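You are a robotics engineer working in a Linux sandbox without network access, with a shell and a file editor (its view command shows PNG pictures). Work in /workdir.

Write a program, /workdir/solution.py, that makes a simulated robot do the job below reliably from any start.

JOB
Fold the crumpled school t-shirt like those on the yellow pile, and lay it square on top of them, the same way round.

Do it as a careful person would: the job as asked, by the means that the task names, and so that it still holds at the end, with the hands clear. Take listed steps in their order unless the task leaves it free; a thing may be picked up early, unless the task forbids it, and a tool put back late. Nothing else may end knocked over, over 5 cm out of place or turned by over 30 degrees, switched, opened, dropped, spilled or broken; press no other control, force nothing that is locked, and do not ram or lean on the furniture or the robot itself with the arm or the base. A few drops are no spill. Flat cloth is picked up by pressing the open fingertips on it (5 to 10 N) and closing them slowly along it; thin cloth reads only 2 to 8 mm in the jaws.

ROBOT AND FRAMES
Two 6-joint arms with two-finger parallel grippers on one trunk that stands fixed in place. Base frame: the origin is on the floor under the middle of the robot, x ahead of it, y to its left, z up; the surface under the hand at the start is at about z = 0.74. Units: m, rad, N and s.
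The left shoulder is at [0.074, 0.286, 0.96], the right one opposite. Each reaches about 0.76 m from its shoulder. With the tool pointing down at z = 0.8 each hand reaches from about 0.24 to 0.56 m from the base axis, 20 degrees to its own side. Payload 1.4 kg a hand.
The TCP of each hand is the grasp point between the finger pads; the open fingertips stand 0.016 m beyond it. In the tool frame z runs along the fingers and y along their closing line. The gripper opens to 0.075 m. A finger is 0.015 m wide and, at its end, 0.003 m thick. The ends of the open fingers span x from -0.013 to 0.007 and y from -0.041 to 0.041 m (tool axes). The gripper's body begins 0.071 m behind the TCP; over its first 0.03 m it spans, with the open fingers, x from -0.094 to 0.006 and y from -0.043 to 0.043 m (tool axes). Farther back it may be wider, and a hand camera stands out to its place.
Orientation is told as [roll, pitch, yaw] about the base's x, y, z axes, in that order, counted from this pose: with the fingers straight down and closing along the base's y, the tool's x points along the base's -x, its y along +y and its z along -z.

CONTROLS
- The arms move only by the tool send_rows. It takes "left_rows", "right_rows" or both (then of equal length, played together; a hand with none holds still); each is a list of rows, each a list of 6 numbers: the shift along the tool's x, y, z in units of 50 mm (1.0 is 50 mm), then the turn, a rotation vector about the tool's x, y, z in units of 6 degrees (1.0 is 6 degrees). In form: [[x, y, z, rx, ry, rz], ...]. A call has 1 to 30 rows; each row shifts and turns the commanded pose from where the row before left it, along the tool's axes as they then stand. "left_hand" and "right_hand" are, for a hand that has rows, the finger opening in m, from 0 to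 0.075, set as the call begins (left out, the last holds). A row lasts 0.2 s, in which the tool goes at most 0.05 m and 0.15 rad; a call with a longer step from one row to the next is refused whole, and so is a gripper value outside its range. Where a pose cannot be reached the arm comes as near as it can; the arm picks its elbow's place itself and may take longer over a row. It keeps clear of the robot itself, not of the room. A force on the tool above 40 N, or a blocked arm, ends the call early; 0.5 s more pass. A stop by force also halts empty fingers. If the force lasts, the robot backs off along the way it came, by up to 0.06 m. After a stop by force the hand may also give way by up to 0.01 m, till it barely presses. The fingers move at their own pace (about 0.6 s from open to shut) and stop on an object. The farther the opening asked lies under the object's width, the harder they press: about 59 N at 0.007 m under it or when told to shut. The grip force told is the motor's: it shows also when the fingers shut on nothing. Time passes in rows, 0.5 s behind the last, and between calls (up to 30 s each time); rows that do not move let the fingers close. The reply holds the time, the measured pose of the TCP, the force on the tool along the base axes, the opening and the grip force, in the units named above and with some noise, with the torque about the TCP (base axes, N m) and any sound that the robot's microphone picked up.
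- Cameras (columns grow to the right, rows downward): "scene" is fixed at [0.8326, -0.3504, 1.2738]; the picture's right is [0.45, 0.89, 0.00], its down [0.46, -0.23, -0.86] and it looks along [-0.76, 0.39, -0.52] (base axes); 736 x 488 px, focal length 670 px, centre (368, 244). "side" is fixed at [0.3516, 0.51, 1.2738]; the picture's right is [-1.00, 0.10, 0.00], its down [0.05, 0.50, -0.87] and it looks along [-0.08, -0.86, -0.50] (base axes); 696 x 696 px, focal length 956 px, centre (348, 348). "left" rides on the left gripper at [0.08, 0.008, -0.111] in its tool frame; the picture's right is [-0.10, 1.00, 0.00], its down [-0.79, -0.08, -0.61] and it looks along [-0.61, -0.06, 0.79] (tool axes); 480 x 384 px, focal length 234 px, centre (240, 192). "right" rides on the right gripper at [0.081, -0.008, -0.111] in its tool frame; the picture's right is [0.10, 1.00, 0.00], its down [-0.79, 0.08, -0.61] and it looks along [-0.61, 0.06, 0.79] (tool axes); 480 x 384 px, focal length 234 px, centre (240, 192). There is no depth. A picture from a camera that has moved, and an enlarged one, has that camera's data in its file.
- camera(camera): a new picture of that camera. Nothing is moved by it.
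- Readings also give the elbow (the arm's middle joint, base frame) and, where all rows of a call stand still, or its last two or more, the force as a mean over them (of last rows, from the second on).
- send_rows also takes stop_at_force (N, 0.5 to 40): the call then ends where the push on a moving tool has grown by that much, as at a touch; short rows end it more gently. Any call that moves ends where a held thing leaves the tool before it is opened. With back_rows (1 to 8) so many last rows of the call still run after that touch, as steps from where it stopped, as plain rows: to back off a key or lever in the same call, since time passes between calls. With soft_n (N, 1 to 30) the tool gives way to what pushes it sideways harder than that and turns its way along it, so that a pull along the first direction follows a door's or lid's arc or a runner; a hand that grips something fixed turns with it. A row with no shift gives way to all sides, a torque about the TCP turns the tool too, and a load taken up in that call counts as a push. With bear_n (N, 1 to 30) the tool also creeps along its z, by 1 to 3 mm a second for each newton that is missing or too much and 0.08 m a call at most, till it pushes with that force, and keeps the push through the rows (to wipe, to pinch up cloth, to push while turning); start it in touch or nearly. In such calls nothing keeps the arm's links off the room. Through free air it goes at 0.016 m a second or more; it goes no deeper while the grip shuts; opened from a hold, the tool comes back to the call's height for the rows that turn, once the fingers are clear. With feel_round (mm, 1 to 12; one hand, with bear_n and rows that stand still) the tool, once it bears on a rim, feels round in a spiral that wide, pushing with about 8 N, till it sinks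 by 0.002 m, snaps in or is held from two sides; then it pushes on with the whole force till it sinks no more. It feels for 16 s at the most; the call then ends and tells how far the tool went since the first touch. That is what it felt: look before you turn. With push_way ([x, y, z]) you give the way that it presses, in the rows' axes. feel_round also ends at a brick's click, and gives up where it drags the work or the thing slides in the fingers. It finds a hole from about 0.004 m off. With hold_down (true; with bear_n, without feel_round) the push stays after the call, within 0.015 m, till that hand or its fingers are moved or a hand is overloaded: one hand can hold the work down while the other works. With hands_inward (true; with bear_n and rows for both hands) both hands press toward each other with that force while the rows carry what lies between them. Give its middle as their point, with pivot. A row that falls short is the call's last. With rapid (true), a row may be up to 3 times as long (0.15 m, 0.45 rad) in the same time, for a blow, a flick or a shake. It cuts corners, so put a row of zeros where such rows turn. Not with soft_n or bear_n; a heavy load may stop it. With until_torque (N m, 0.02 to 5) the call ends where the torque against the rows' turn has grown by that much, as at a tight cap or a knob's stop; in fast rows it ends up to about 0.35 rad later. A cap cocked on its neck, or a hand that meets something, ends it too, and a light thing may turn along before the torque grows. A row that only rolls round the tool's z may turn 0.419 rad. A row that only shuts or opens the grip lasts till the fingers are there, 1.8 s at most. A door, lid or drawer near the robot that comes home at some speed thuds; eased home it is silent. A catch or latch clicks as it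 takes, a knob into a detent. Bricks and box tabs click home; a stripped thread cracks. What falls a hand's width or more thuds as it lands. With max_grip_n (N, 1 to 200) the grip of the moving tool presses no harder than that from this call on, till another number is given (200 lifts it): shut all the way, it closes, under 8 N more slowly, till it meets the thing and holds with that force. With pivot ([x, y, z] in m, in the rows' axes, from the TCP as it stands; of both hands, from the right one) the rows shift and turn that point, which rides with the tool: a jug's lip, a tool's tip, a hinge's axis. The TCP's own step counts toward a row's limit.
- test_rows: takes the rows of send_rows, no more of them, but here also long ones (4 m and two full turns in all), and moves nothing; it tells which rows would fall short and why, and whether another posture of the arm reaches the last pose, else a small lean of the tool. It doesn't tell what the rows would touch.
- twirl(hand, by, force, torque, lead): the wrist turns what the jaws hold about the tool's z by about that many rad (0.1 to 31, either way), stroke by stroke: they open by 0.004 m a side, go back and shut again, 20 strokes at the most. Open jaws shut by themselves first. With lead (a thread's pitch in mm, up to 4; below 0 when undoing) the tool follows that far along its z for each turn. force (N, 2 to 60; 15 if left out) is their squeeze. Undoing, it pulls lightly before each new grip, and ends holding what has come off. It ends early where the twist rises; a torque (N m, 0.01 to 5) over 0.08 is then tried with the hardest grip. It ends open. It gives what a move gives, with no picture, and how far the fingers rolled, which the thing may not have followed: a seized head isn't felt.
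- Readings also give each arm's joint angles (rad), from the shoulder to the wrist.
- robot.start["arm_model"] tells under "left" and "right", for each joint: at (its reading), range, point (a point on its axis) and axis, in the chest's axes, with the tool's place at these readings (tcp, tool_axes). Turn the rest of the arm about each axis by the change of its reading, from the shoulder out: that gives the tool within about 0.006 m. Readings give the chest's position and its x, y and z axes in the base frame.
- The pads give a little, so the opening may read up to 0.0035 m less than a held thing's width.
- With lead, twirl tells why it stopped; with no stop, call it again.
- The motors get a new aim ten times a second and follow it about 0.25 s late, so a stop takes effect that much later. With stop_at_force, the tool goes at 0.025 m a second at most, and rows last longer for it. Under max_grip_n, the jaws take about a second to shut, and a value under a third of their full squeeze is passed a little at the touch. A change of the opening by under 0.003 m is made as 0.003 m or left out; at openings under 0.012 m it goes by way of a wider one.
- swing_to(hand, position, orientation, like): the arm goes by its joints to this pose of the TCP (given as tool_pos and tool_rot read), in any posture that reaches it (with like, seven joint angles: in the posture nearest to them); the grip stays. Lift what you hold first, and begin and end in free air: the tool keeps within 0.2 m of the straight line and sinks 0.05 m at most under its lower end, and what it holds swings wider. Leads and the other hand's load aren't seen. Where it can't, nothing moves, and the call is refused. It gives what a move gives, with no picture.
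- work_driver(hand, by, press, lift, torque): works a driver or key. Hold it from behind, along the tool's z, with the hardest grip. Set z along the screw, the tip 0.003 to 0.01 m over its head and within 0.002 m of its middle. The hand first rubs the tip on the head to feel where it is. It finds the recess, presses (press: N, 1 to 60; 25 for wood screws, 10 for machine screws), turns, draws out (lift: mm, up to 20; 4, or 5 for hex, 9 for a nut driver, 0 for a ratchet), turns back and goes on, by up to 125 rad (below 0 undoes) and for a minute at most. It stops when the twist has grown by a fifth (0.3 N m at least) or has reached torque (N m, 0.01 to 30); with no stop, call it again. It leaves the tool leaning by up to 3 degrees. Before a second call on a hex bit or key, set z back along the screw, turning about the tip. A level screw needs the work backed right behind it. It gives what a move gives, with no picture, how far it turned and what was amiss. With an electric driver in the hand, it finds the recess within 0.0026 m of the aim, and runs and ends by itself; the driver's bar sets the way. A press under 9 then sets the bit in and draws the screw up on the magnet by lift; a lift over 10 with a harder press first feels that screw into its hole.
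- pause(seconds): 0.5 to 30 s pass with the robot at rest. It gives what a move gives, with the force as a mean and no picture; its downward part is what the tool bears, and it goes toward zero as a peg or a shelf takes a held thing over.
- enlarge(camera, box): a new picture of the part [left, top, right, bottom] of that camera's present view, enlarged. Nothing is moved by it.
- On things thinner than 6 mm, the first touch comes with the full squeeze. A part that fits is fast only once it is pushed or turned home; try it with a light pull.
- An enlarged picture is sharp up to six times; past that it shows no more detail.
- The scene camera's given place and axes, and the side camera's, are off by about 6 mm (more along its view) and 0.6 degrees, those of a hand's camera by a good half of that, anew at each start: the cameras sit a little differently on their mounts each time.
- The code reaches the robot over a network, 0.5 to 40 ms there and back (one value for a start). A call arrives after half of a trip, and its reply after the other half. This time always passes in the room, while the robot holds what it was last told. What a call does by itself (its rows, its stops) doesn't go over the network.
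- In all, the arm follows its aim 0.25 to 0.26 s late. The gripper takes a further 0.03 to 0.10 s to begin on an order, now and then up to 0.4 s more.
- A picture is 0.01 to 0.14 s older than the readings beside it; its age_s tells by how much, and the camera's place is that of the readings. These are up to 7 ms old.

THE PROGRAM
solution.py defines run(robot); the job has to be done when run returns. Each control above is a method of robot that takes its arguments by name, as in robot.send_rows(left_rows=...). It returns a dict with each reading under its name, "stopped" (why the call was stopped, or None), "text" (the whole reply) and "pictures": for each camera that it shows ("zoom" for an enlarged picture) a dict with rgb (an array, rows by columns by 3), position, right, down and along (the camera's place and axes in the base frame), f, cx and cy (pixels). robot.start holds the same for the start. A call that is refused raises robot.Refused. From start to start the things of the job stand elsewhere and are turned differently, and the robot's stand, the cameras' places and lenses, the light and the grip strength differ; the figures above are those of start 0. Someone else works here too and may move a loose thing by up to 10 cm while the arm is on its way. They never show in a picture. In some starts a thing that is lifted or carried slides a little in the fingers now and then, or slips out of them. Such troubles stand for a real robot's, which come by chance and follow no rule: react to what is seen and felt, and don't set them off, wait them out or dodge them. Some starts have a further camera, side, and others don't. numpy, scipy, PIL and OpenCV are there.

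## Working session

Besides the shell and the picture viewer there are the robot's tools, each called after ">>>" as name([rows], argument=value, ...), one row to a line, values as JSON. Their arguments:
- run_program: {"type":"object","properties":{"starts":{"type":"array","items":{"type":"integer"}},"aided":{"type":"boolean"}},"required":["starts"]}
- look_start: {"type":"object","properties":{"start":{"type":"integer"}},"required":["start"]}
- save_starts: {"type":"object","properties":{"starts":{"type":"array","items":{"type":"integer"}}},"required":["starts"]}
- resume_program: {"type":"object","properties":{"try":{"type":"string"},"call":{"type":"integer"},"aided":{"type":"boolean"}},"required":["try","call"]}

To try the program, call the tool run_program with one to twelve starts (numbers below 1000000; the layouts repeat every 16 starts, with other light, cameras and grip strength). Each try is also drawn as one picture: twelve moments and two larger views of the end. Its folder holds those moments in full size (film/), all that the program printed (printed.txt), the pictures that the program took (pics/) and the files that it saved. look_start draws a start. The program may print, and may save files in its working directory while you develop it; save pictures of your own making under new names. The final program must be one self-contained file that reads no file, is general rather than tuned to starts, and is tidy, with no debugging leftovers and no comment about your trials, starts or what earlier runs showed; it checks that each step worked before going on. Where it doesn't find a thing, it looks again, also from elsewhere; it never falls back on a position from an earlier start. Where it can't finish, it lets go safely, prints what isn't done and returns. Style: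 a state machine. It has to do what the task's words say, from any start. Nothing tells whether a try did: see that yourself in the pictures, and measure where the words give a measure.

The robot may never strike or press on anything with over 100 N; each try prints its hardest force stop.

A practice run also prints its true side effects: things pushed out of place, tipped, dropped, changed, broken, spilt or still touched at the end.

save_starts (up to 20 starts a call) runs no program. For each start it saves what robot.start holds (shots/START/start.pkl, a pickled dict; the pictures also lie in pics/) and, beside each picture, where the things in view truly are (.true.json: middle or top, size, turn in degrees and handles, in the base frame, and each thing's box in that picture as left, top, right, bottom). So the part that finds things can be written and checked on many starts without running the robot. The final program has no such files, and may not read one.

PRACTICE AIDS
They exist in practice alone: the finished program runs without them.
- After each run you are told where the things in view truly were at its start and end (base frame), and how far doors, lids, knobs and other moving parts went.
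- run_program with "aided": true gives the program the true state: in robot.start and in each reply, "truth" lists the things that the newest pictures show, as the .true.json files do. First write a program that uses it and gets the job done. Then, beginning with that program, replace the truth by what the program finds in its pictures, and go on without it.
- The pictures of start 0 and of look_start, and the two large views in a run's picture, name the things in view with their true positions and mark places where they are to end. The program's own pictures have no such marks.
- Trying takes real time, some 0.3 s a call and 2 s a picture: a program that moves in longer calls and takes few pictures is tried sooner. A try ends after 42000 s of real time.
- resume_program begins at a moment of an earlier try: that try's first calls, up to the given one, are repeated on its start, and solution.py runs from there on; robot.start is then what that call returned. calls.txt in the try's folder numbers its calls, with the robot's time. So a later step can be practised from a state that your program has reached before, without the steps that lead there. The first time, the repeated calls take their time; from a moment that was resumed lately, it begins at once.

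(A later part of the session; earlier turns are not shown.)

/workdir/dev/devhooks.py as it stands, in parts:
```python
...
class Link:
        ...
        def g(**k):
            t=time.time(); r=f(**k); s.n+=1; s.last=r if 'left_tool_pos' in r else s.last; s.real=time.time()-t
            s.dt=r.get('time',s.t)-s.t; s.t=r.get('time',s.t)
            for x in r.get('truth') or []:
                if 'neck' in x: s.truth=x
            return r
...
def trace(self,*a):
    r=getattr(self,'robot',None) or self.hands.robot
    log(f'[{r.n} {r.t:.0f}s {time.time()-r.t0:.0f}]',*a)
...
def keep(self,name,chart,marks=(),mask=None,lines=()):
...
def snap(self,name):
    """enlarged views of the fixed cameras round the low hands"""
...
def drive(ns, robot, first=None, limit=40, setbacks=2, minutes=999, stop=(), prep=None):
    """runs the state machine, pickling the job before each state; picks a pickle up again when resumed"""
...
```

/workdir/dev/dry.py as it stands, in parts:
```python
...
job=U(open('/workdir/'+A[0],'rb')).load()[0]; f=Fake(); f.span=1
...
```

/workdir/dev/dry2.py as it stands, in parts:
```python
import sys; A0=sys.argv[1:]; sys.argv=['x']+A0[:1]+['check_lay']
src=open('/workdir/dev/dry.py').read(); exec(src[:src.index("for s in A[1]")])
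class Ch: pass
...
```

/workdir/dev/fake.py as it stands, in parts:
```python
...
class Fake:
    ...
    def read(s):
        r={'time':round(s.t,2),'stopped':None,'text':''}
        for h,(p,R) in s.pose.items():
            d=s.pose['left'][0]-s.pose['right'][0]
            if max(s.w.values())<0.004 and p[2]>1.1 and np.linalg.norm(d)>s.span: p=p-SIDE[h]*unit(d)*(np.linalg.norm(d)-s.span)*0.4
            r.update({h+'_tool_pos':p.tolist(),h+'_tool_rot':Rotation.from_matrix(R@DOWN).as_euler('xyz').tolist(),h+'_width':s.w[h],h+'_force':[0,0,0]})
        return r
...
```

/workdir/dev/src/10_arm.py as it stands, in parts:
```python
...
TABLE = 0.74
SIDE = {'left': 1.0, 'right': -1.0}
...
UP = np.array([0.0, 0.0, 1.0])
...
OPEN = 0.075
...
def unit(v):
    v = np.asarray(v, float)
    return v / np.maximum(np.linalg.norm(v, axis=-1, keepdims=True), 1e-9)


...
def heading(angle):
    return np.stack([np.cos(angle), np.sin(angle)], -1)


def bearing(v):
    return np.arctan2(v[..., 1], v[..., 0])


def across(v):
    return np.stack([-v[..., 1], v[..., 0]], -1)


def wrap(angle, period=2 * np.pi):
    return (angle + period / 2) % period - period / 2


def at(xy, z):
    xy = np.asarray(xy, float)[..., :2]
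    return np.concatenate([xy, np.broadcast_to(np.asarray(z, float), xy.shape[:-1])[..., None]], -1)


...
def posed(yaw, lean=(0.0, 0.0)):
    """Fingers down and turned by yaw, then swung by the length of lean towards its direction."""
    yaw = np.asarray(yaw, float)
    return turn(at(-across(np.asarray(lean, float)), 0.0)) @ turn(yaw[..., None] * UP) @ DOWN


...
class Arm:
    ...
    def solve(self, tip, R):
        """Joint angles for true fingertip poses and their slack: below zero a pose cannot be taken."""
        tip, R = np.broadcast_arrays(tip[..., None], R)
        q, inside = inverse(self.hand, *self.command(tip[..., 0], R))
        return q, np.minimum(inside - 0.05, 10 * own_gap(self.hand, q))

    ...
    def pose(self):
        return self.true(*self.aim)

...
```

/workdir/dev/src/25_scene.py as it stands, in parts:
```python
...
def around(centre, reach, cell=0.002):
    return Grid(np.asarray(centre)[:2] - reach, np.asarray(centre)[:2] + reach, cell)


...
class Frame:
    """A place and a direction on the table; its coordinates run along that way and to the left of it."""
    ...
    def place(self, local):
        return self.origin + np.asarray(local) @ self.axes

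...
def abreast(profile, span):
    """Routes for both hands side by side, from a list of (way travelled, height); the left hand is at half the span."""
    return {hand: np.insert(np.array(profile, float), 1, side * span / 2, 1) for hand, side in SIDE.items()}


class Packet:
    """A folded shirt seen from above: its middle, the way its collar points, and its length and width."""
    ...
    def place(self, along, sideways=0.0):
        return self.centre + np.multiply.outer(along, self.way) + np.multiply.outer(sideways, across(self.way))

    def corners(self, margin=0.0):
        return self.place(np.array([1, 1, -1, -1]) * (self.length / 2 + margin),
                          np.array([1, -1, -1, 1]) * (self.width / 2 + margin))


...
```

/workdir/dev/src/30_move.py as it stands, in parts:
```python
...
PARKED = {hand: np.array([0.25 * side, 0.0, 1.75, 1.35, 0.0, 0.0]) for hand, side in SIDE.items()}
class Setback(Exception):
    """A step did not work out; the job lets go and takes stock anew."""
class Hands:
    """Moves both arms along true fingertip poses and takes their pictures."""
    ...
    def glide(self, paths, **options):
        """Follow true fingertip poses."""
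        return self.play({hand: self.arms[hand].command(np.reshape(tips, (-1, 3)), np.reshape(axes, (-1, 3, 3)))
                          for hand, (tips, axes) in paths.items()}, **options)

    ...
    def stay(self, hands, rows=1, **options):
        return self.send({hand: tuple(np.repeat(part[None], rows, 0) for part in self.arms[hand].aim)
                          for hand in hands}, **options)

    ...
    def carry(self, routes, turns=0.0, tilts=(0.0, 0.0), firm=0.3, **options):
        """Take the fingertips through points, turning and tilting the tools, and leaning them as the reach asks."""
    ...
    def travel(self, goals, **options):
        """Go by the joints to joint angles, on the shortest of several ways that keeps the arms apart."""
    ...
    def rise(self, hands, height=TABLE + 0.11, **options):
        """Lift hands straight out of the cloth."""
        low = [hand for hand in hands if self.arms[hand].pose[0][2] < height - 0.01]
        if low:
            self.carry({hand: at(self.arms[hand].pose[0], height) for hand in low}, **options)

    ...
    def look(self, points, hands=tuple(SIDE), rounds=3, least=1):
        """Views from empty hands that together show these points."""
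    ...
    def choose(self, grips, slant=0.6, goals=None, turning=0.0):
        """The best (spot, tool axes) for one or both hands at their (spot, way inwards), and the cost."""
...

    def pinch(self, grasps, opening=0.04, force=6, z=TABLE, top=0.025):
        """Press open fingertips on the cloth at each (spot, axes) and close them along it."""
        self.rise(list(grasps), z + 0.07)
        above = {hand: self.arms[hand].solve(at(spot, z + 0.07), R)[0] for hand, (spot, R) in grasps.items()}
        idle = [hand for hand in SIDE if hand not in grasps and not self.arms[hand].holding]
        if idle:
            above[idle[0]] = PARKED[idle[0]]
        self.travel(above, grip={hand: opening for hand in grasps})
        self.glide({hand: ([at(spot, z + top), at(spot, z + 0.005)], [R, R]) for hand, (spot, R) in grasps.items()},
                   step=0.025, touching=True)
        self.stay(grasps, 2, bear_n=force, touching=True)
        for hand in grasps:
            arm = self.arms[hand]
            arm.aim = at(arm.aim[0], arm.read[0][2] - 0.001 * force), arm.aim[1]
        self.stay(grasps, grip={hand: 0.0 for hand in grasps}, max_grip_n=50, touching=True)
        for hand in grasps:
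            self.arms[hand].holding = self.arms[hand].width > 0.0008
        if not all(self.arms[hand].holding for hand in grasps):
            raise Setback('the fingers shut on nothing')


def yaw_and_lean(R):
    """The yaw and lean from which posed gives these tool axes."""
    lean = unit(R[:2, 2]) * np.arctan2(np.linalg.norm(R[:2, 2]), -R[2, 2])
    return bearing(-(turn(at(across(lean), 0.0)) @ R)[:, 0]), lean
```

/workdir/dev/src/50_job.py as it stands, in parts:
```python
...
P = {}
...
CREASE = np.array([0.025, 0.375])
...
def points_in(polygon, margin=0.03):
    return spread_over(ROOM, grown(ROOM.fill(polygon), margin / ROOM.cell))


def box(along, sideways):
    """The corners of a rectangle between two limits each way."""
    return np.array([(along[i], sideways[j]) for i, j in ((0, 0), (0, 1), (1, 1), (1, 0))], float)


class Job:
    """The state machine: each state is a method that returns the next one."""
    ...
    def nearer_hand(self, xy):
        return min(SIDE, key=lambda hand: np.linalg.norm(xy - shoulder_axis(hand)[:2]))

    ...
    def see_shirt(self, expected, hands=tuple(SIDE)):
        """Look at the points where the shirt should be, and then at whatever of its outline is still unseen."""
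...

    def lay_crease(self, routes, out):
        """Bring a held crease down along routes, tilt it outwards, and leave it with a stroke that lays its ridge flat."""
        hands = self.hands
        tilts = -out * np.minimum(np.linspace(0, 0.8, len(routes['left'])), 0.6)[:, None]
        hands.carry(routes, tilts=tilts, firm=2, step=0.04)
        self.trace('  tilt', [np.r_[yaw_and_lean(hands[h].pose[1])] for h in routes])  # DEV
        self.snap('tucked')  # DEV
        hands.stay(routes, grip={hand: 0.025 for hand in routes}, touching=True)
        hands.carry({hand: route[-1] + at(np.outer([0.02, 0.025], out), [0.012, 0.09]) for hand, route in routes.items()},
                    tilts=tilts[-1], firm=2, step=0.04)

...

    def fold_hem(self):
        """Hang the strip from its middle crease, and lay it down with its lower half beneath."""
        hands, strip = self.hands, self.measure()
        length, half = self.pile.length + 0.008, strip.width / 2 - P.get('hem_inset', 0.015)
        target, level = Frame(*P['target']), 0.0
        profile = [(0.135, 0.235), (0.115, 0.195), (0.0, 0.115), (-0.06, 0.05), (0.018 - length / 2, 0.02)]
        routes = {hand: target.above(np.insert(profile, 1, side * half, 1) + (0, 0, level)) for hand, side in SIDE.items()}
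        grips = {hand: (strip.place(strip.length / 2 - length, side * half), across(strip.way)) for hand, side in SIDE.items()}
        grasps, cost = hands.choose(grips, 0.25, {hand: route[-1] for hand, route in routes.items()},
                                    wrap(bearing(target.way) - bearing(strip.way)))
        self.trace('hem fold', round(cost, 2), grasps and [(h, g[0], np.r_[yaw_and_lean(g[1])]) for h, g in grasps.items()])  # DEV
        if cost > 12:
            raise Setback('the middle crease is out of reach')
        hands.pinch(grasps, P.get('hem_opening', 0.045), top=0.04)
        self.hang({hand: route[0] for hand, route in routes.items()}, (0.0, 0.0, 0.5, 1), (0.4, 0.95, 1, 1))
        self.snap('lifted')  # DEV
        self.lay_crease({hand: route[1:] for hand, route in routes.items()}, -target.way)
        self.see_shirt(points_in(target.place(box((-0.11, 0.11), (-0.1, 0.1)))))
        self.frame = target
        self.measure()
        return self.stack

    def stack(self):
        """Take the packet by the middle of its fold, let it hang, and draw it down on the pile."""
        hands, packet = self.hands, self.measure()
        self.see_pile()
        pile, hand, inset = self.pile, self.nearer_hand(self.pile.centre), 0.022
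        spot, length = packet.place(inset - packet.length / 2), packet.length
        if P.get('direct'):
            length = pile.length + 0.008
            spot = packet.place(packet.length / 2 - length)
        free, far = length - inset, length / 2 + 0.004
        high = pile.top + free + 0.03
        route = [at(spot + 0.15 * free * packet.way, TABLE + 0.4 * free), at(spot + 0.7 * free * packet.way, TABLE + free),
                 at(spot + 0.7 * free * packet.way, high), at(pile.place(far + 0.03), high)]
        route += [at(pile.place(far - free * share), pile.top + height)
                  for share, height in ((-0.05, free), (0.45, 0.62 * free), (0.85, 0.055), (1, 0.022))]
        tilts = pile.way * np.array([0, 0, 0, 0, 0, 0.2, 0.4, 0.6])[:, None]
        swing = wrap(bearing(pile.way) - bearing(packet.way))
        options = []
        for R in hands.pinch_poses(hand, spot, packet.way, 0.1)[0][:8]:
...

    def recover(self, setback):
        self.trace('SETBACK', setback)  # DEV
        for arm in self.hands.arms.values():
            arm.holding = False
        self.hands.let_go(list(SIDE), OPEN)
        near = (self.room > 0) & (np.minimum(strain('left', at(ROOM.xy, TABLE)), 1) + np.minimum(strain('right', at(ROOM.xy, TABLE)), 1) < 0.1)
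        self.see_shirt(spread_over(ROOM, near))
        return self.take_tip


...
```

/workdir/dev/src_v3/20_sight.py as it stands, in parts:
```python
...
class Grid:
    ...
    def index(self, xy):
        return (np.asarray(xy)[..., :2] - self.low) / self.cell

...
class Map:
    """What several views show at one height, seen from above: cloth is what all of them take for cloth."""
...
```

View /tmp/v.png

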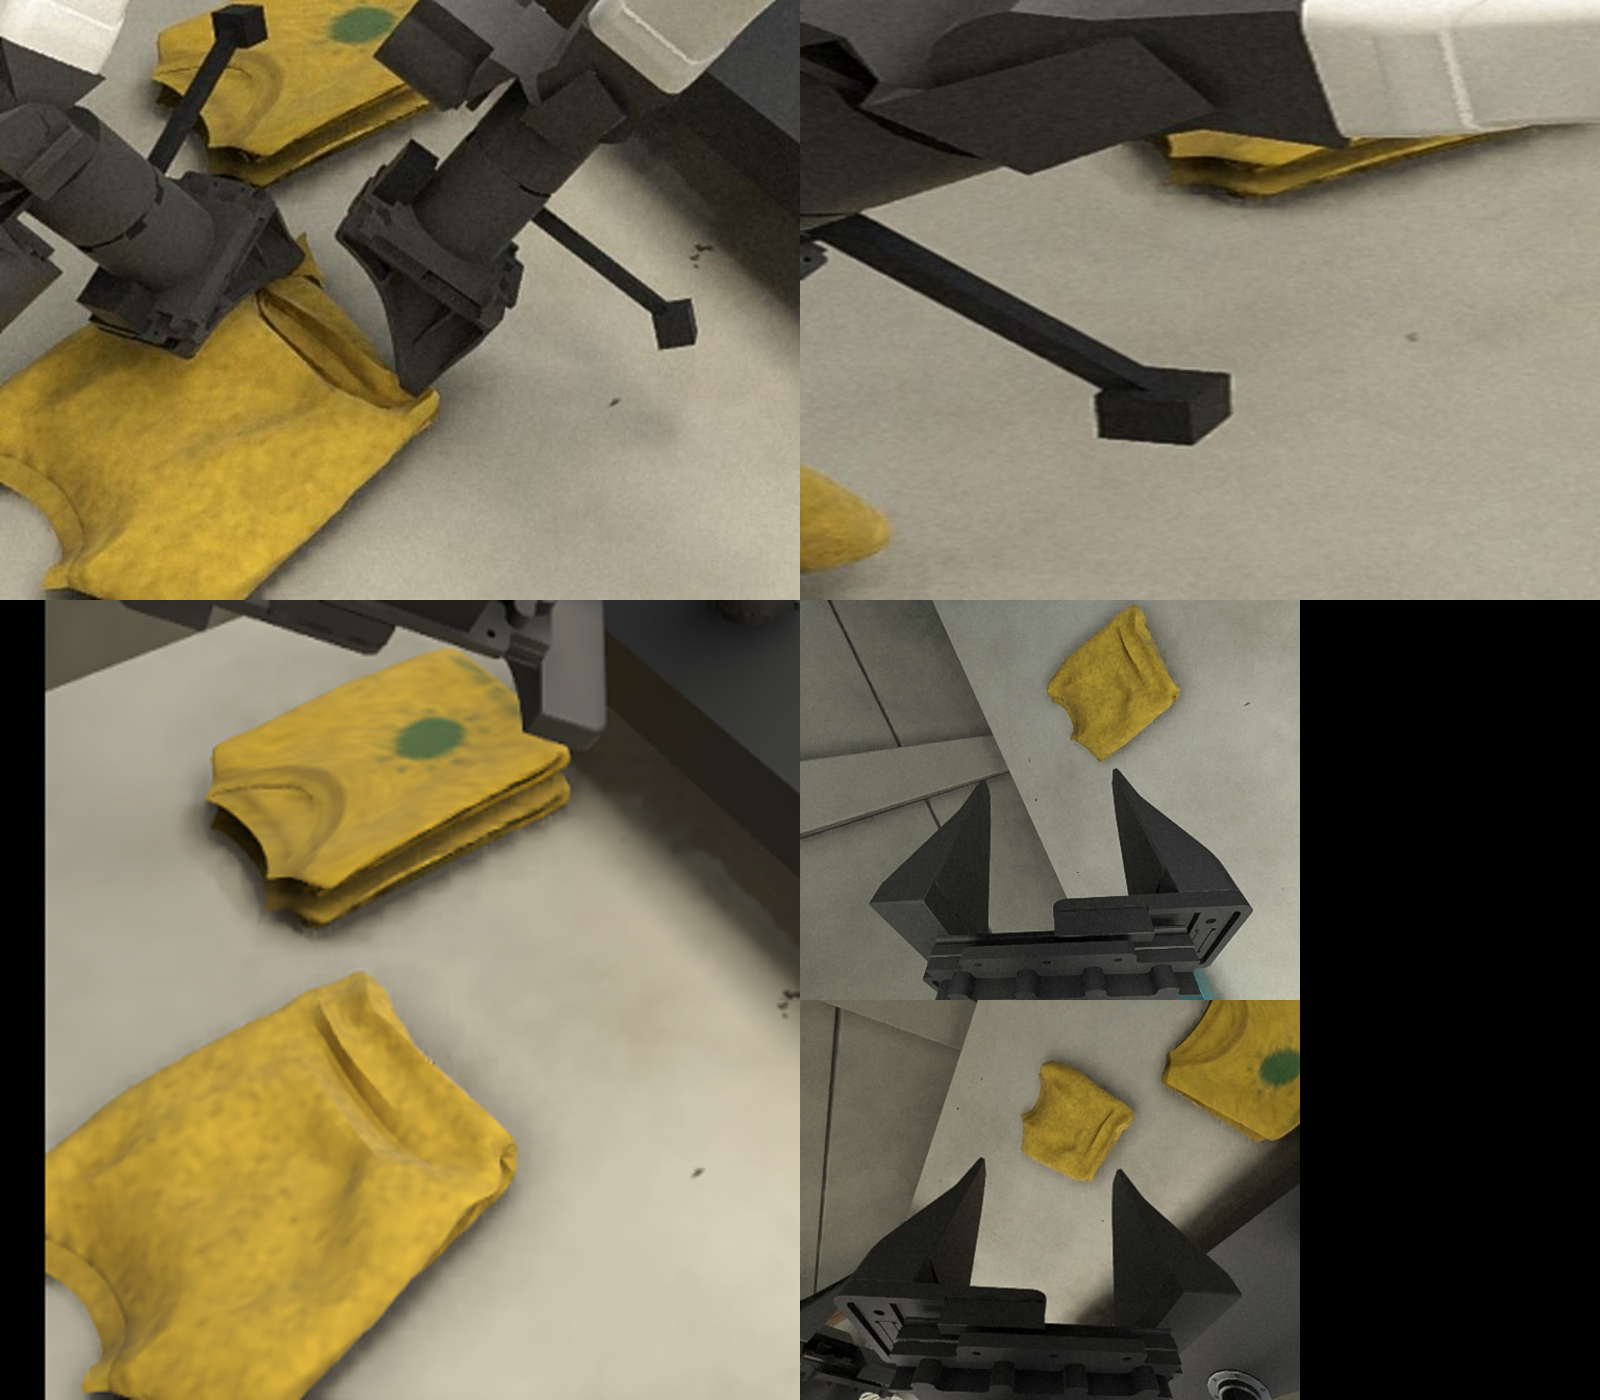

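```bash
cd /workdir
cat /tmp/study.py; cat dev/off.py dev/dry.py dev/fake.py
```

```text
import sys; sys.argv=['x','0']
src=open('/workdir/dev/fake.py').read(); exec(src[:src.index('f=Fake()')])
H=Hands(Fake())
for ang in (0,30,45,60,75,90,-30,-45,-60,-90):
    print('angle',ang)
    for x in (0.34,0.38,0.42):
        row=[]
        for y in(-0.2,-0.1,0,0.1,0.2):
            F=Frame(np.array([x,y]),heading(np.radians(ang)))
            g,c=H.choose({h:(F.place((0,s*0.078)),across(F.way)) for h,s in SIDE.items()},0.25,{h:np.array([0.28,-0.2+s*0.078]) for h,s in SIDE.items()},-np.radians(ang))
            row.append(f'{c:4.1f} '+(' '.join(f'{np.degrees(yaw_and_lean(g[h][1])[0]):4.0f}/{np.degrees(np.linalg.norm(yaw_and_lean(g[h][1])[1])):2.0f}' for h in SIDE) if g else ' '*15))
        print(x,' | '.join(row))
import sys,pickle,time,glob; sys.path.insert(0,'/workdir/dev')
from util import *
np.set_printoptions(precision=3, suppress=True, linewidth=200)
exec(''.join(open(f).read() for f in sorted(glob.glob('/workdir/dev/src/*.py'))))
def views008(s,pick=(1,2,3,6,9,10,12)):
    L=pickle.load(open(f'/workdir/runs/008_start{s}/log.pkl','rb'))
    L=[l for l in L if l[0] in SIDE][2:]
    arms={h:Arm(h,L[0][2]) for h in SIDE}; V=[]
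    for k,(c,p,r,t) in enumerate(L):
        if k//2 in pick:
            for a in arms.values(): a.note(r)
            V.append(View(c,p,arms))
    for h in SIDE:
        w=table_white([v for v in V if v.hand==h])
        for v in V:
            if v.hand==h: v.classify(w)
    return V,arms,L
def loadmap(path):
    d=pickle.load(open(path,'rb')); V=[]
    for w in d['views']:
        v=View.__new__(View); v.__dict__.update(w); v.clear=np.unpackbits(w['clear']).reshape(v.rgb.shape[:2])>0; v.classify(w['white']); V.append(v)
    g=Grid(d['low'],d['low']+(np.array(d['shape'])-0.5)*d['cell'],d['cell'])
    return V,g,d['truth']
def loadstate(path):
    ns=globals()
    class U(pickle.Unpickler):
        def find_class(s,m,n): return ns[n] if n in ns and m not in('numpy','builtins') and isinstance(ns[n],type) else super().find_class(m,n)
    return U(open(path,'rb')).load()[0]
"""dry.py STATE.pkl state,state : kinematic dry run of states"""
import sys,os; A=sys.argv[1:]; sys.argv=['x','0']
src=open('/workdir/dev/fake.py').read()
exec(src[:src.index('f=Fake()')])
import devhooks,pickle
class U(pickle.Unpickler):
    def find_class(s,m,n): return ns[n] if n in ns and m not in('numpy','builtins') and isinstance(ns[n],type) else super().find_class(m,n)
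job=U(open('/workdir/'+A[0],'rb')).load()[0]; f=Fake(); f.span=1
for h in SIDE: f.pose[h]=job.hands[h].aim; job.hands[h].white=np.array([190,180,160.])
job.hands.robot=devhooks.Link(f); Job.snap=Job.keep=Job.see_pile=lambda *a,**k:None
Job.see_shirt=lambda j,*a,**k: j.cloth
if 'prep' in ns: ns['prep'](job)
for s in A[1].split(','): getattr(job,s)()
print(''.join(l[:330].rstrip()+'\n' for l in open('log.txt') if len(A)>2 or not l.startswith('  ')).replace('np.float64','').replace('array',''))
"""kinematic stand-in: python dev/fake.py START  (runs solution.py on a flat picture of the table)"""
import sys,os,pickle,shutil; sys.path.insert(0,'/workdir/dev')
import numpy as np, cv2
S=int(sys.argv[1]); d=f'/tmp/fake_start{S}'; shutil.rmtree(d,ignore_errors=True); os.makedirs(d); os.chdir(d)
ns={'__name__':'solution'}; exec(compile(open('/workdir/solution.py').read(),'solution.py','exec'),ns); globals().update({k:v for k,v in ns.items() if k!='__name__'})
PILE={0:(.355,-.465,0),3:(.305,-.715,0),9:(.305,-.115,0),4:(.715,.305,90),13:(.815,.305,90),12:(.686,-.254,45),5:(.405,-.665,0)}[S]
G=Grid((-0.3,-1.2),(1.3,1.2),0.003); rng=np.random.default_rng(0)
TEX=np.exp(blur(rng.normal(size=G.shape),2)*0.12)[...,None]*np.array([190,180,160])
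w=heading(np.radians(PILE[2])); P=lambda a,b: np.array(PILE[:2])+np.multiply.outer(a,w)+np.multiply.outer(b,across(w))
rect=lambda a,b,c,e: P(np.array([a,a,b,b]),np.array([c,e,e,c]))
TEX[~G.fill(rect(-.18,.52,-.27,1.13))]*=0.45; TEX[G.fill(rect(.225,.485,.795,1.055))]=(50,110,110)
class Fake:
    class Refused(Exception): pass
    def __init__(s):
        s.pose={'left':(np.array([.27,.05,.98]),DOWN),'right':(np.array([.33,-.22,.98]),DOWN)}; s.w={h:.075 for h in SIDE}; s.t=0
        c=P(0.05,0.42); s.cloth=c+heading(np.linspace(0,6.2,9))*np.array([.1,.13,.08,.09,.1,.08,.1,.09,.1])[:,None]; s.corners=s.cloth[:4]; s.badge=None; s.span=0.47; s.start=s.read()
    def read(s):
        r={'time':round(s.t,2),'stopped':None,'text':''}
        for h,(p,R) in s.pose.items():
            d=s.pose['left'][0]-s.pose['right'][0]
            if max(s.w.values())<0.004 and p[2]>1.1 and np.linalg.norm(d)>s.span: p=p-SIDE[h]*unit(d)*(np.linalg.norm(d)-s.span)*0.4
            r.update({h+'_tool_pos':p.tolist(),h+'_tool_rot':Rotation.from_matrix(R@DOWN).as_euler('xyz').tolist(),h+'_width':s.w[h],h+'_force':[0,0,0]})
        return r
    def send_rows(s,**k):
        n=0; lim=3 if k.get('rapid') else 1; track={}
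        for h in SIDE:
            if h+'_rows' not in k: continue
            rows=np.array(k[h+'_rows']); n=len(rows); assert n<=30; track[h]=[]
            if h+'_hand' in k:
                if k[h+'_hand']>0 and s.w[h]<0.004: s.drop(h)
                s.w[h]=max(k[h+'_hand'],0.003)
            for row in rows:
                assert np.linalg.norm(row[:3])<=lim+1e-6 and np.linalg.norm(row[3:])*np.radians(6)<=0.15*lim+1e-6,row
                p,R=s.pose[h]; s.pose[h]=p+R@row[:3]*.05,R@turn(row[3:]*np.radians(6)); q,ins=inverse(h,*s.pose[h]); track[h].append(q)
                if ins<0 or own_gap(h,q)<-0.003: print('BAD',round(s.t,1),h,s.pose[h][0].round(3),q.round(2),round(ins,3),round(own_gap(h,q),3))
        b=[balls(h,np.array(track.get(h,[inverse(h,*s.pose[h])[0]]))) for h in SIDE]
        if gap_between(*b).min()<0: print('ARMS',round(s.t,1),gap_between(*b).min().round(3))
        s.t+=0.2*n+0.5
        return s.read()
    def drop(s,h): pass
    def camera(s,camera):
        p,R=s.pose[camera]; sd=SIDE[camera]; ax=np.array([[-0.1*sd,.995,0],[-.785,-.079*sd,-.615],[-.612,-.061*sd,.789]])@R.T; c=p+R@(HAND_CAMERA+[0,.008*sd,0])
        uv=np.moveaxis(np.indices((384,480))[::-1],0,-1); rays=at((uv-[239.5,191.5])/233.6,1.0)@ax
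        hit=lambda z: G.index(c+rays*((z-c[2])/np.minimum(rays[...,2:],-1e-3)))[...,::-1].astype('f4')
        T=TEX.copy(); T[G.fill(s.cloth)]=(170,140,50)
        if s.badge is not None: T[np.linalg.norm(G.xy-s.badge,axis=-1)<0.022]=(70,95,55)
        im=cv2.remap(T.astype('f4'),hit(TABLE),None,1)
        box=G.fill(rect(-.105,.105,-.087,.087)).astype('f4')
        for z in(.745,.76,.78): im[cv2.remap(box,hit(z),None,1)>.5]=(170,140,50)
        im[cv2.remap((np.linalg.norm(G.xy-P(-.035,0.),axis=-1)<.025).astype('f4'),hit(.78),None,1)>.5]=(70,95,55)
        r=s.read(); r['pictures']={camera:dict(rgb=im.astype('u1'),position=c,right=ax[0],down=ax[1],along=ax[2],f=233.6,cx=240,cy=192)}
        r['truth']=[dict(own_corners=at(s.corners,.74).tolist(),neck=at(s.corners[2:].mean(0),.74).tolist(),lies_open=0,top_z=0)]
        return r
f=Fake(); Job.snap=lambda *a:None
ls=Job.lay_side
def lay_side(j): f.span=0.33; return ls(j)
Job.lay_side=lay_side
see=Job.see_shirt
def see_shirt(j,*a,**k):
    fr=sys._getframe(1); name=fr.f_code.co_name; L=fr.f_locals; f.badge=None
    if name=='trail': f.cloth=L['site'].place([(0.28,0),(0,0.07),(-0.17,0),(0,-0.07)])
    if name=='spread':
        if j.spreads==1: f.cloth=j.site.place([(0.22,0.26),(-0.1,0.1),(0.22,-0.26)])
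        else: F=Frame(j.site.place((-0.15,0)),j.site.way); f.cloth=F.place(SHIRT); f.badge=F.place((0.28,0)) if S%2 else None
    if name=='lay_side':
        near=SIDE[j.sleeve_hand]; P=SHIRT*[1,near]; P[:,1]=np.maximum(P[:,1],-0.094 if j.folding else -0.18); f.cloth=j.frame.place(P*[1,near]); f.badge=None if j.folding else j.frame.place((0.28,0))
    if name=='fold_side': f.cloth=j.frame.place(box((0,0.405),(-0.092,0.092)))
    if name=='fold_hem': f.cloth=j.frame.place(box((0.19,0.405),(-0.092,0.092)))
    return see(j,*a,**k)
Job.see_shirt=see_shirt
ns['run'](f); print('robot time',f.t)
```

```bash
cd /workdir; cat dev/src/20_sight.py
```

```text
# ---------------------------------------------------------------- pictures and maps

# The open gripper in the left hand's picture, in focal lengths from the centre; mirrored for the right.
GRIPPER_OUTLINE = (np.array([(172, 154), (188, 164), (190, 294), (228, 292), (230, 266), (294, 262), (285, 152),
                             (301, 144), (440, 272), (424, 320), (396, 420), (98, 420), (102, 342), (50, 284)])
                   - [240, 192]) / 233.6


def disc(radius):
    size = 2 * int(round(radius)) + 1
    return cv2.getStructuringElement(cv2.MORPH_ELLIPSE, (size, size))


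def grown(mask, radius):
    """The mask widened by so many cells, or narrowed for a radius below zero."""
    change = cv2.dilate if radius > 0 else cv2.erode
    return change(mask.astype(np.uint8), disc(abs(radius))) > 0


def blur(image, sigma):
    return cv2.GaussianBlur(image.astype(np.float32), (0, 0), sigma)


class Grid:
    """Square cells over a part of the table; rows run along x and columns along y."""

    def __init__(self, low, high, cell):
        self.low, self.cell = np.array(low, float), cell
        self.shape = tuple(np.ceil((np.array(high) - self.low) / cell).astype(int))
        self.xy = self.place(np.moveaxis(np.indices(self.shape), 0, -1))

    def place(self, index):
        return self.low + np.asarray(index) * self.cell

    def index(self, xy):
        return (np.asarray(xy)[..., :2] - self.low) / self.cell

    def sample(self, layer, xy, order=1):
        return ndimage.map_coordinates(layer.astype(np.float32), np.moveaxis(self.index(xy), -1, 0), order=order)

    def fill(self, polygon):
        mask = np.zeros(self.shape, np.uint8)
        cv2.fillPoly(mask, [np.round(self.index(polygon)[:, ::-1] * 16).astype(np.int32)], 1, shift=4)
        return mask > 0

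    def outline(self, mask):
        contours = cv2.findContours(mask.astype(np.uint8), cv2.RETR_EXTERNAL, cv2.CHAIN_APPROX_NONE)[0]
        return self.place(max(contours, key=cv2.contourArea)[:, 0, ::-1])


class View:
    """A hand camera's picture, with the pixels that show cloth and those that the robot hides."""

    def __init__(self, hand, picture, arms):
        self.hand, self.read = hand, arms[hand].read
        self.rgb = np.asarray(picture['rgb'])
        self.f, self.centre = picture['f'], np.array([picture['cx'], picture['cy']]) - 0.5
        self.given = np.array(picture['position']), np.array([picture[k] for k in ('right', 'down', 'along')])
        self.basis = error_basis(hand, *self.read)
        self.correct(self.basis @ arms[hand].errors)
        self.clear = self._unhidden(arms[OTHER[hand]])

    def correct(self, offset):
        self.offset = offset
        R = turn(offset[3:])
        self.pivot = self.read[0] + offset[:3]
        self.position, self.axes = self.pivot + R @ (self.given[0] - self.read[0]), self.given[1] @ R.T

    def project(self, points):
        local = (points - self.position) @ self.axes.T
        depth = np.maximum(local[..., 2:], 1e-3)
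        return self.centre + self.f * local[..., :2] / depth

    def ground(self, pixels, z=TABLE):
        rays = at((pixels - self.centre) / self.f, 1.0) @ self.axes
        return self.position + rays * (z - self.position[2]) / rays[..., 2:]

    def flat(self, layer, grid, z=TABLE):
        pixels = self.project(at(grid.xy, z)).astype(np.float32)
        return cv2.remap(layer.astype(np.float32), pixels, None, cv2.INTER_LINEAR)

    def quality(self, grid, z=TABLE):
        """For each cell, the squared sine of the angle under which it is seen; zero where it is not."""
        rays = at(grid.xy, z) - self.position
        return rays[..., 2] ** 2 / dot(rays, rays) * (self.flat(self.clear, grid, z) > 0.99)

    def _unhidden(self, other):
        hidden = np.zeros(self.rgb.shape[:2], np.uint8)
        outline = self.centre + self.f * GRIPPER_OUTLINE * [SIDE[self.hand], 1]
        cv2.fillPoly(hidden, [outline.astype(np.int32)], 1)
        centres, radii = balls(other.hand, inverse(other.hand, *other.read)[0])
        ring = at(heading(np.linspace(0, 2 * np.pi, 12, endpoint=False)), 0.0)
        shell = np.r_[ring, np.roll(ring, 1, 1), np.roll(ring, 2, 1)]
        solids = [centre + shell * (radius + 0.012) for centre, radius in zip(centres, radii)]
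        solids.append(np.stack(np.meshgrid(*np.linspace(*SHELF, 12).T), -1).reshape(-1, 3))
        for points in solids:
            points = points[(points - self.position) @ self.axes[2] > 0.03]
            if len(points) > 2:
                cv2.fillConvexPoly(hidden, cv2.convexHull(self.project(points).astype(np.int32)), 1)
        hidden[[0, -1]] = hidden[:, [0, -1]] = 1
        return hidden == 0

    def classify(self, white):
        self.colour = (blur(self.rgb, 0.7) + 2) / white
        red, green, blue = np.moveaxis(self.colour, -1, 0)
        self.light = self.colour.mean(-1)
        self.pale = self.colour.min(-1) > 0.72 * self.colour.max(-1)
        self.cloth = (blue < 0.72 * green) & (green > 0.68 * red) & (self.light > 0.06)
        self.badge = (green > 1.1 * red) & (blue < 0.85 * green) & (self.light > 0.15)
        self.cloth |= self.badge

    def grain(self, grid):
        """The faint mottling of the bare table, seen from above, and where it was seen."""
        bare = self.clear & ~grown(self.cloth, 5)
        bare &= grown(grown(self.pale & (self.light > 0.58), 3), -7)
        seen = (self.flat(bare, grid) > 0.99).astype(np.float32)
        level = self.flat(np.log(self.rgb.mean(-1) + 3), grid) * seen
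        wide = blur(seen, 6) + 1e-6
        fine = (blur(level, 1.2) / (blur(seen, 1.2) + 1e-6) - blur(level, 6) / wide) * seen
        return np.clip((fine - blur(fine, 6) / wide) * seen, -0.03, 0.03), seen


def table_white(views):
    """The table's colour as one camera shows it: that of the brightest pale pixels in its views."""
    pixels = np.concatenate([view.rgb[view.clear][::7] for view in views]) + 2.0
    pixels = pixels[pixels.min(1) > 0.55 * pixels.max(1)]
    light = pixels.mean(1)
    return np.median(pixels[light > 0.8 * np.percentile(light, 98)], 0).astype(np.float32)


def match_grain(one, two, half=14, reach=24):
    """Cells of two views that show the same patch of the table."""
    box, pairs = (2 * half, 2 * half), []
    usable = (cv2.blur(one[1], box) > 0.8) & (cv2.blur(two[1], box) > 0.5)
    edge = half + reach
    usable[:edge] = usable[-edge:] = usable[:, :edge] = usable[:, -edge:] = False
    for i, j in np.argwhere(usable[::half, ::half]) * half:
        patch = one[0][i - half:i + half, j - half:j + half]
        if (np.abs(patch) > 0.0299).mean() > 0.03:
            continue
        score = cv2.matchTemplate(two[0][i - edge:i + edge, j - edge:j + edge], patch, cv2.TM_CCORR_NORMED)
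        _, best, _, (u, v) = cv2.minMaxLoc(score)
        if best > 0.55 and 0 < min(u, v) and max(u, v) < 2 * reach:
            before, after = score[[v - 1, v], [u, u - 1]], score[[v + 1, v], [u, u + 1]]
            shift = np.array([v, u]) - reach + 0.5 * (before - after) / (before + after - 2 * best - 1e-9)
            pairs.append([i, j, i + shift[0], j + shift[1]])
    if len(pairs) < 4:
        return np.zeros((0, 4))
    pairs = np.array(pairs) - 0.5
    model, agreed = cv2.estimateAffinePartial2D(pairs[:, :2].copy(), pairs[:, 2:].copy(), ransacReprojThreshold=2.5)
    if model is None or agreed.sum() < 4:
        return np.zeros((0, 4))
    return pairs[agreed[:, 0] > 0]


def ground_with_slope(view, pixels):
    """Where pixels meet the table, and how that changes with the view's offset."""
    points = view.ground(pixels)
    rays = points - view.position
    slide = np.concatenate([np.broadcast_to(np.eye(2), (len(points), 2, 2)), -(rays[:, :2] / rays[:, 2:])[..., None]], 2)
    swing = np.swapaxes(np.cross(np.eye(3), (points - view.pivot)[:, None]), 1, 2)
    return points[:, :2], np.concatenate([slide, slide @ swing], 2)


def calibrate(views, arms, grid):
    """Fit both arms' errors so that all views agree on the table; returns the table points they agree on."""
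    count = len(ERROR_SPREAD)
    basis = np.zeros((6 * len(views), 2 * count))
    for k, view in enumerate(views):
        first = count * (view.hand == 'right')
        basis[6 * k:6 * k + 6, first:first + count] = view.basis
    spread = np.tile(ERROR_SPREAD, 2) ** 2
    play = np.tile([0.0008] * 3 + [0.0035] * 3, len(views)) ** 2
    prior = np.linalg.inv(basis * spread @ basis.T + np.diag(play))
    offsets = np.concatenate([view.offset for view in views])
    for _ in range(2):
        grains = [view.grain(grid) for view in views]
        links = []
        for i, j in zip(*np.triu_indices(len(views), 1)):
            pairs = match_grain(grains[i], grains[j])
            if len(pairs):
                links.append((i, j, views[i].project(at(grid.place(pairs[:, :2]), TABLE)),
                              views[j].project(at(grid.place(pairs[:, 2:]), TABLE))))
        for step in range(8):
            normal, pull, agreed = prior.copy(), prior @ offsets, [np.zeros((0, 2))]
            for i, j, one, two in links:
                (a, slope_a), (b, slope_b) = ground_with_slope(views[i], one), ground_with_slope(views[j], two)
                miss = np.linalg.norm(a - b, axis=1)
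                weight = 1 / (1 + (miss / max(0.002, 0.02 * 0.5 ** step)) ** 2) / 0.003 ** 2
                slope, rows = np.concatenate([slope_a, -slope_b], 2), np.r_[6 * i:6 * i + 6, 6 * j:6 * j + 6]
                normal[np.ix_(rows, rows)] += np.einsum('n,nia,nib->ab', weight, slope, slope)
                pull[rows] += np.einsum('n,nia,ni->a', weight, slope, a - b)
                agreed.append(a[miss < 0.003] if np.median(miss) < 0.003 else a[:0])
            offsets = offsets - np.linalg.solve(normal, pull)
            for view, offset in zip(views, offsets.reshape(-1, 6)):
                view.correct(offset)
    errors = spread * (basis.T @ prior @ offsets)
    arms['left'].errors, arms['right'].errors = errors[:count], errors[count:]
    return np.concatenate(agreed)


class Map:
    """What several views show at one height, seen from above: cloth is what all of them take for cloth."""

    def __init__(self, views, grid, z=TABLE + 0.004):
        self.grid, self.views = grid, views
        self.seen = np.zeros(grid.shape, bool)
        bare, best = np.zeros(grid.shape, bool), np.zeros(grid.shape)
        self.colour, self.badge = np.zeros(grid.shape + (3,), np.float32), np.zeros(grid.shape, bool)
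        for view in views:
            quality = view.quality(grid, z)
            seen = quality > 0.06
            self.seen |= seen
            bare |= seen & (view.flat(view.cloth, grid, z) < 0.5)
            better = seen & (quality > best)
            best[better] = quality[better]
            self.colour[better] = view.flat(view.colour, grid, z)[better]
            self.badge |= seen & (view.flat(view.badge, grid, z) > 0.5)
        self.cloth = grown(grown(self.seen & ~bare, -1), 1)
        self.badge &= self.cloth

    def blobs(self, least=0.006):
        labels, count = ndimage.label(grown(self.cloth, 1))
        masks = [ndimage.binary_fill_holes(self.cloth & (labels == k + 1)) for k in range(count)
                 if (labels == k + 1).sum() * self.grid.cell ** 2 > least]
        return sorted(masks, key=np.sum, reverse=True)
```

```bash
cd /workdir; cat > /tmp/study2.py <<'E'
import sys; sys.argv=['x','0']
src=open('/workdir/dev/fake.py').read(); exec(src[:src.index('f=Fake()')])
H=Hands(Fake())
def pin(F,s,half=0.07): return min(H.choose({h:(F.place((s,k*half)),across(F.way)) for h,k in SIDE.items()},0.25)[1],9.9)
def tuck(F,side):
    ends=F.place(np.c_[CREASE-0.2,[side*0.08]*2])
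    return min(min(H.choose({h:(e,F.way) for h,e in zip(o,ends)},0.25)[1] for o in itertools.permutations(SIDE)),9.9)
for ang in (20,35,50,60):
    print('angle',ang,' pinch/end/tuckL/tuckR')
    for x in (0.40,0.44,0.48,0.52,0.56):
        row=[]
        for y in(-0.1,0,0.1,0.2):
            F=Frame(np.array([x,y]),heading(np.radians(ang)))
            row.append(f'{pin(F,0):3.1f} {pin(F,-0.24):3.1f} {tuck(F,1):3.1f} {tuck(F,-1):3.1f}')
        print(x,' | '.join(row))
E
time python /tmp/study2.py
```

```text
angle 20  pinch/end/tuckL/tuckR
0.4 0.6 9.9 1.3 5.7 | 0.7 9.9 0.4 1.9 | 0.8 9.9 4.8 0.5 | 0.9 9.9 9.9 0.3
0.44 0.6 9.9 0.6 6.3 | 0.7 9.9 0.4 5.3 | 0.8 9.9 1.3 0.8 | 1.2 9.9 9.9 0.5
0.48 0.6 1.1 1.0 9.9 | 0.7 1.1 0.5 9.9 | 1.9 1.0 0.2 2.1 | 5.4 1.0 4.8 0.8
0.52 0.8 0.6 2.1 9.9 | 1.9 0.7 0.8 9.9 | 2.2 0.7 0.5 9.9 | 9.9 0.7 0.9 2.2
0.56 2.7 0.6 9.9 9.9 | 5.3 0.7 2.1 9.9 | 5.5 0.8 1.1 9.9 | 9.9 0.8 1.4 9.9
angle 35  pinch/end/tuckL/tuckR
0.4 0.6 9.9 0.4 9.9 | 0.6 9.9 0.4 0.9 | 0.7 9.9 4.5 0.4 | 2.1 9.9 9.9 0.2
0.44 0.6 9.9 0.3 9.9 | 0.6 9.9 0.1 2.1 | 1.9 9.9 0.1 0.8 | 5.5 9.9 4.5 0.3
0.48 0.9 1.6 0.7 9.9 | 1.1 1.7 0.2 9.9 | 5.3 1.8 0.1 1.9 | 9.9 1.8 0.1 0.8
0.52 1.2 0.5 1.4 9.9 | 2.9 0.6 0.5 9.9 | 9.9 0.6 0.2 5.3 | 9.9 0.7 0.3 2.1
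0.56 6.0 0.5 5.1 9.9 | 6.1 0.6 1.0 9.9 | 9.9 0.6 0.6 9.9 | 9.9 0.7 0.6 9.9
angle 50  pinch/end/tuckL/tuckR
0.4 0.5 9.9 0.3 5.4 | 0.6 9.9 0.2 1.6 | 2.5 9.9 0.2 0.2 | 5.6 9.9 4.4 0.1
0.44 0.8 9.9 0.2 9.9 | 1.1 5.2 0.1 2.1 | 2.9 5.3 0.1 0.6 | 9.9 5.4 0.0 0.4
0.48 2.1 5.0 0.2 9.9 | 1.4 1.0 0.1 5.4 | 6.1 1.1 0.1 1.9 | 9.9 1.1 0.1 0.8
0.52 2.5 0.6 0.9 9.9 | 6.0 0.5 0.2 9.9 | 7.7 0.5 0.1 5.3 | 9.9 0.6 0.1 2.1
0.56 6.0 0.7 2.0 9.9 | 6.0 0.5 0.6 9.9 | 9.9 0.5 0.4 9.9 | 9.9 0.7 0.4 9.9
angle 60  pinch/end/tuckL/tuckR
0.4 0.6 9.9 0.2 5.1 | 1.1 9.9 0.2 1.5 | 7.0 9.9 0.1 0.2 | 9.9 9.9 0.1 0.1
0.44 1.0 9.9 0.2 6.0 | 1.9 4.9 0.2 1.8 | 6.0 4.9 0.1 0.4 | 9.9 5.0 0.1 0.3
0.48 2.7 1.8 0.2 9.9 | 2.2 0.6 0.2 5.2 | 6.0 0.7 0.1 1.8 | 9.9 1.7 0.1 0.9
0.52 2.9 1.0 0.3 9.9 | 6.0 0.6 0.2 9.9 | 7.7 0.6 0.1 5.2 | 9.9 0.8 0.1 2.0
0.56 6.0 1.0 1.7 9.9 | 6.0 0.8 0.4 9.9 | 9.9 1.0 0.2 9.9 | 9.9 2.0 0.2 5.6
real	0m13.051s
user	0m12.377s
sys	0m0.615s
```

```bash
cd /workdir; cp -r dev/src dev/src_v4; python - <<'E'
import re
p='dev/src/30_move.py'; s=open(p).read()
old=s[s.index('    def pinch(self, grasps'):s.index('def yaw_and_lean')]
new='''    def press(self, grasps, opening, force, z=TABLE, top=0.025):
        """Press open fingertips on the cloth at each (spot, axes)."""
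        self.rise(list(grasps), z + 0.07)
        above = {hand: self.arms[hand].solve(at(spot, z + 0.07), R)[0] for hand, (spot, R) in grasps.items()}
        idle = [hand for hand in SIDE if hand not in grasps and not self.arms[hand].holding]
        if idle:
            above[idle[0]] = PARKED[idle[0]]
        self.travel(above, grip={hand: opening for hand in grasps})
        self.glide({hand: ([at(spot, z + top), at(spot, z + 0.005)], [R, R]) for hand, (spot, R) in grasps.items()},
                   step=0.025, touching=True)
        self.stay(grasps, 2, bear_n=force, touching=True)
        for hand in grasps:
            arm = self.arms[hand]
            arm.aim = at(arm.aim[0], arm.read[0][2] - 0.001 * force), arm.aim[1]

    def pinch(self, grasps, opening=0.04, z=TABLE, top=0.025):
        """Press open fingertips on the cloth and close them along it."""
        self.press(grasps, opening, 6, z, top)
        self.stay(grasps, grip={hand: 0.0 for hand in grasps}, max_grip_n=50, touching=True)
        for hand in grasps:
            self.arms[hand].holding = self.arms[hand].width > 0.0008
        if not all(self.arms[hand].holding for hand in grasps):
            raise Setback('the fingers shut on nothing')

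    def level_axes(self, hand, tips, turns):
        """Tool axes that keep both fingertips level through points while they turn by these angles, and the cost."""
        leans = np.radians(np.arange(-45, 46, 15))
        yaws, first, last = (a.reshape(-1, 1) for a in np.meshgrid(np.radians(np.arange(0, 360, 15)), leans, leans))
        yaws, leans = yaws + turns, first + (last - first) * np.linspace(0, 1, len(tips))
        R = posed(yaws, heading(yaws) * leans[..., None])
        q, slack = self.arms[hand].solve(tips, R)
        costs = (leans ** 2 + 0.05 * q[..., 5] ** 2 + 100 * np.maximum(0.02 - slack, 0)).mean(1)
        return R[costs.argmin()], costs.min()

    def shove(self, tips, turns, force=4):
        """Press one open hand on folded cloth, and slide that through points while turning it by these angles."""
        options = {hand: self.level_axes(hand, tips, turns) for hand in SIDE}
        hand = min(SIDE, key=lambda name: options[name][1])
        axes, cost = options[hand]
        self.trace('shove', hand, round(cost, 2), np.r_[yaw_and_lean(axes[0])], np.r_[yaw_and_lean(axes[-1])], tips[0], tips[-1])  # DEV
        if cost > 2:
            raise Setback('the folded shirt is out of reach')
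        self.press({hand: (tips[0, :2], axes[0])}, OPEN, force, tips[0, 2], 0.04)
        sunk = self.arms[hand].pose[0][2] - tips[0, 2]
        self.glide({hand: (tips[1:] + sunk * UP, axes[1:])}, step=0.03, swing=0.12, bear_n=force, touching=True)
        self.rise([hand], tips[0, 2] + 0.11, firm=2)


'''
s=s.replace(old,new); open(p,'w').write(s)
p='dev/src/50_job.py'; s=open(p).read()
old=s[s.index('    def fold_hem(self):'):s.index('    def recover(')]
new='''    def fold_hem(self):
        """Pinch the middle crease, and draw it low over the hem, so that the lower half rolls beneath the upper."""
        hands, strip = self.hands, self.measure()
        length, half = self.pile.length + 0.008, strip.width / 2 - P.get('hem_inset', 0.012)
        arc = np.array(P.get('roll', [(0.015, 0.035), (0.07, 0.1), (0.13, 0.125), (0.05, 0.125), (-0.06, 0.115), (-0.14, 0.09),
                                      (-0.19, 0.05), (-0.215, 0.022)]))
        crease = Frame(strip.place(strip.length / 2 - length), strip.way)
        grasps, cost = hands.choose({hand: (crease.place((0, side * half)), across(strip.way)) for hand, side in SIDE.items()}, 0.25)
        self.trace('hem fold', round(cost, 2), grasps and [(h, g[0], np.r_[yaw_and_lean(g[1])]) for h, g in grasps.items()])  # DEV
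        if cost > 12:
            raise Setback('the middle crease is out of reach')
        hands.pinch(grasps, P.get('hem_opening', 0.045), top=0.04)
        routes = {hand: crease.above(route) for hand, route in abreast(arc, 2 * half + 0.004).items()}
        hands.carry({hand: route[:5] for hand, route in routes.items()}, firm=6, step=0.045,
                    tilts={hand: yaw_and_lean(R)[1] for hand, (_, R) in grasps.items()})
        self.snap('rolling')  # DEV
        self.lay_crease({hand: route[5:] for hand, route in routes.items()}, -strip.way, 0.4)
        self.frame = Frame(crease.place((arc[-1, 0] + length / 2, 0)), strip.way)
        self.see_shirt(points_in(self.frame.place(box((-0.11, 0.11), (-0.1, 0.1)))))
        return self.stage

    def stage(self):
        """Slide the packet to the place from which its diagonal leads onto the pile."""
        packet, pile = self.measure(), self.pile
        goal = pile.place(*P.get('stage', (0.25, 0.21)))
        shares = np.linspace(0, 1, 7)
        self.hands.shove(at(packet.centre + shares[:, None] * (goal - packet.centre), TABLE),
                         shares * wrap(bearing(pile.way) - bearing(packet.way)))
        self.frame = Frame(goal, pile.way)
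        self.see_shirt(points_in(self.frame.place(box((-0.11, 0.11), (-0.1, 0.1)))))
        return self.stack

    def stack(self):
        """Take the packet by a corner of its fold, and draw it up onto the pile."""
        hands, packet, pile = self.hands, self.measure(), self.pile
        hand, hold = self.nearer_hand(pile.centre), (0.022 - packet.length / 2, 0.022 - packet.width / 2)
        spot, goal = packet.place(*hold), pile.place(*hold)
        way, far, step = unit(goal - spot), np.linalg.norm(goal - spot), pile.top - TABLE
        arc = np.array([(0.01, 0.035), (0.05, step + 0.055), (far - 0.08, step + 0.055), (far - 0.02, step + 0.03), (far, step + 0.015)])
        route = at(spot + arc[:, :1] * way, TABLE + arc[:, 1])
        grasps, cost = hands.choose({hand: (spot, across(packet.way))}, 0.8, {hand: route[-1]})
        self.trace('stack', hand, round(cost, 2), grasps and np.r_[yaw_and_lean(grasps[hand][1])], spot, goal)  # DEV
        if grasps is None:
            raise Setback('the folded shirt is out of reach')
        hands.pinch(grasps, P.get('carry_opening', 0.04), top=0.04)
        turning = wrap(bearing(pile.way) - bearing(packet.way))
        hands.carry({hand: np.r_[route[:2], [route[1:3].mean(0)]]}, turning, firm=4, step=0.035)
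        self.snap('carry')  # DEV
        hands.carry({hand: route[2:]}, firm=4, step=0.03)
        self.snap('laid')  # DEV
        hands.stay([hand], grip={hand: 0.03}, touching=True)
        hands.rise([hand], pile.top + 0.11, firm=2)
        return self.check_stack

    def check_stack(self):
        pile = self.pile
        views = self.hands.look(at(points_in(pile.corners(), 0.05), pile.top), [self.nearer_hand(pile.centre)], least=3)
        self.keep('stacked', Map(views, around(pile.centre, 0.24, 0.001), pile.top + 0.012), lines=[(pile.corners(), (255, 0, 0))])  # DEV

'''
s=s.replace(old,new)
s=s.replace('''    def lay_crease(self, routes, out):''','''    def lay_crease(self, routes, out, tilt=0.6):''').replace("np.minimum(np.linspace(0, 0.8, len(routes['left'])), 0.6)","np.minimum(np.linspace(0, tilt + 0.2, len(routes['left'])), tilt)")
s=s.replace("firm=6, step=0.045,\n                    tilts={hand: yaw_and_lean(R)[1] for hand, (_, R) in grasps.items()})","firm=6, step=0.045)")
s=s.replace("hands.carry(routes, tilts=tilts, firm=2, step=0.04)","hands.carry(routes, tilts=tilts, firm=6, step=0.04)")
open(p,'w').write(s)
E
cat > dev/exp3.py <<'E'
P['up']=True
def run(robot):
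    devhooks.drive(globals(),robot,'fold_hem',limit=4,setbacks=0)
E
python dev/build.py dev/exp3.py; cat > dev/dry3.py <<'E'
"""dry3.py STATE.pkl states : dry run with a synthetic packet at job.frame"""
import sys; src=open('/workdir/dev/dry.py').read()
exec(src[:src.index("if 'prep'")])
class C: pass
def measure(j):
    p=Packet.__new__(Packet); p.centre,p.way,p.length,p.width=j.frame.origin,j.frame.way,0.22,0.17; return p
real=Job.measure
for s in A[1].split(','):
    Job.measure=real if s=='fold_hem' else measure
    getattr(job,s)()
print(''.join(l[:330].rstrip()+'\n' for l in open('log.txt') if len(A)>2 or not l.startswith('  ')).replace('np.float64','').replace('array',''))
E
sed -i 's/^ls=Job.lay_side$/pass/' dev/fake.py; python dev/dry3.py runs/022_start2/state_0126_fold_hem.pkl fold_hem,stage,stack
```

```text
ARMS 9.7 -0.021
ARMS 14.2 -0.021
ARMS 14.9 -0.01
[0 0s 0] packet [0.402 0.093] [0.438 0.899] 0.42319260637515327 0.1633450757384551 0.9992704911635911
[0 0s 0] hem fold 1.27 [('left', ([0.337, 0.117]), ([-0.454,  0.549, -0.268])), ('right', ([0.462, 0.056]), ([ 2.688,  0.078, -0.038]))]
[0 0s 0] travel plan 4 2.3
[6 14s 1]   tilt [([-0.454, -0.076,  0.157]), ([ 2.426, -0.309, -0.162])]
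[8 18s 1] shove right 0.03 [0.262 0.    0.   ] [-0.855  0.     0.   ] [ 0.353 -0.008  0.74 ] [ 0.549 -0.207  0.74 ]
[8 18s 1] travel plan 12 4.2
[13 28s 1] stack right 0.13 [-1.571  0.     0.   ] [ 0.461 -0.27 ] [ 0.211 -0.48 ]
```

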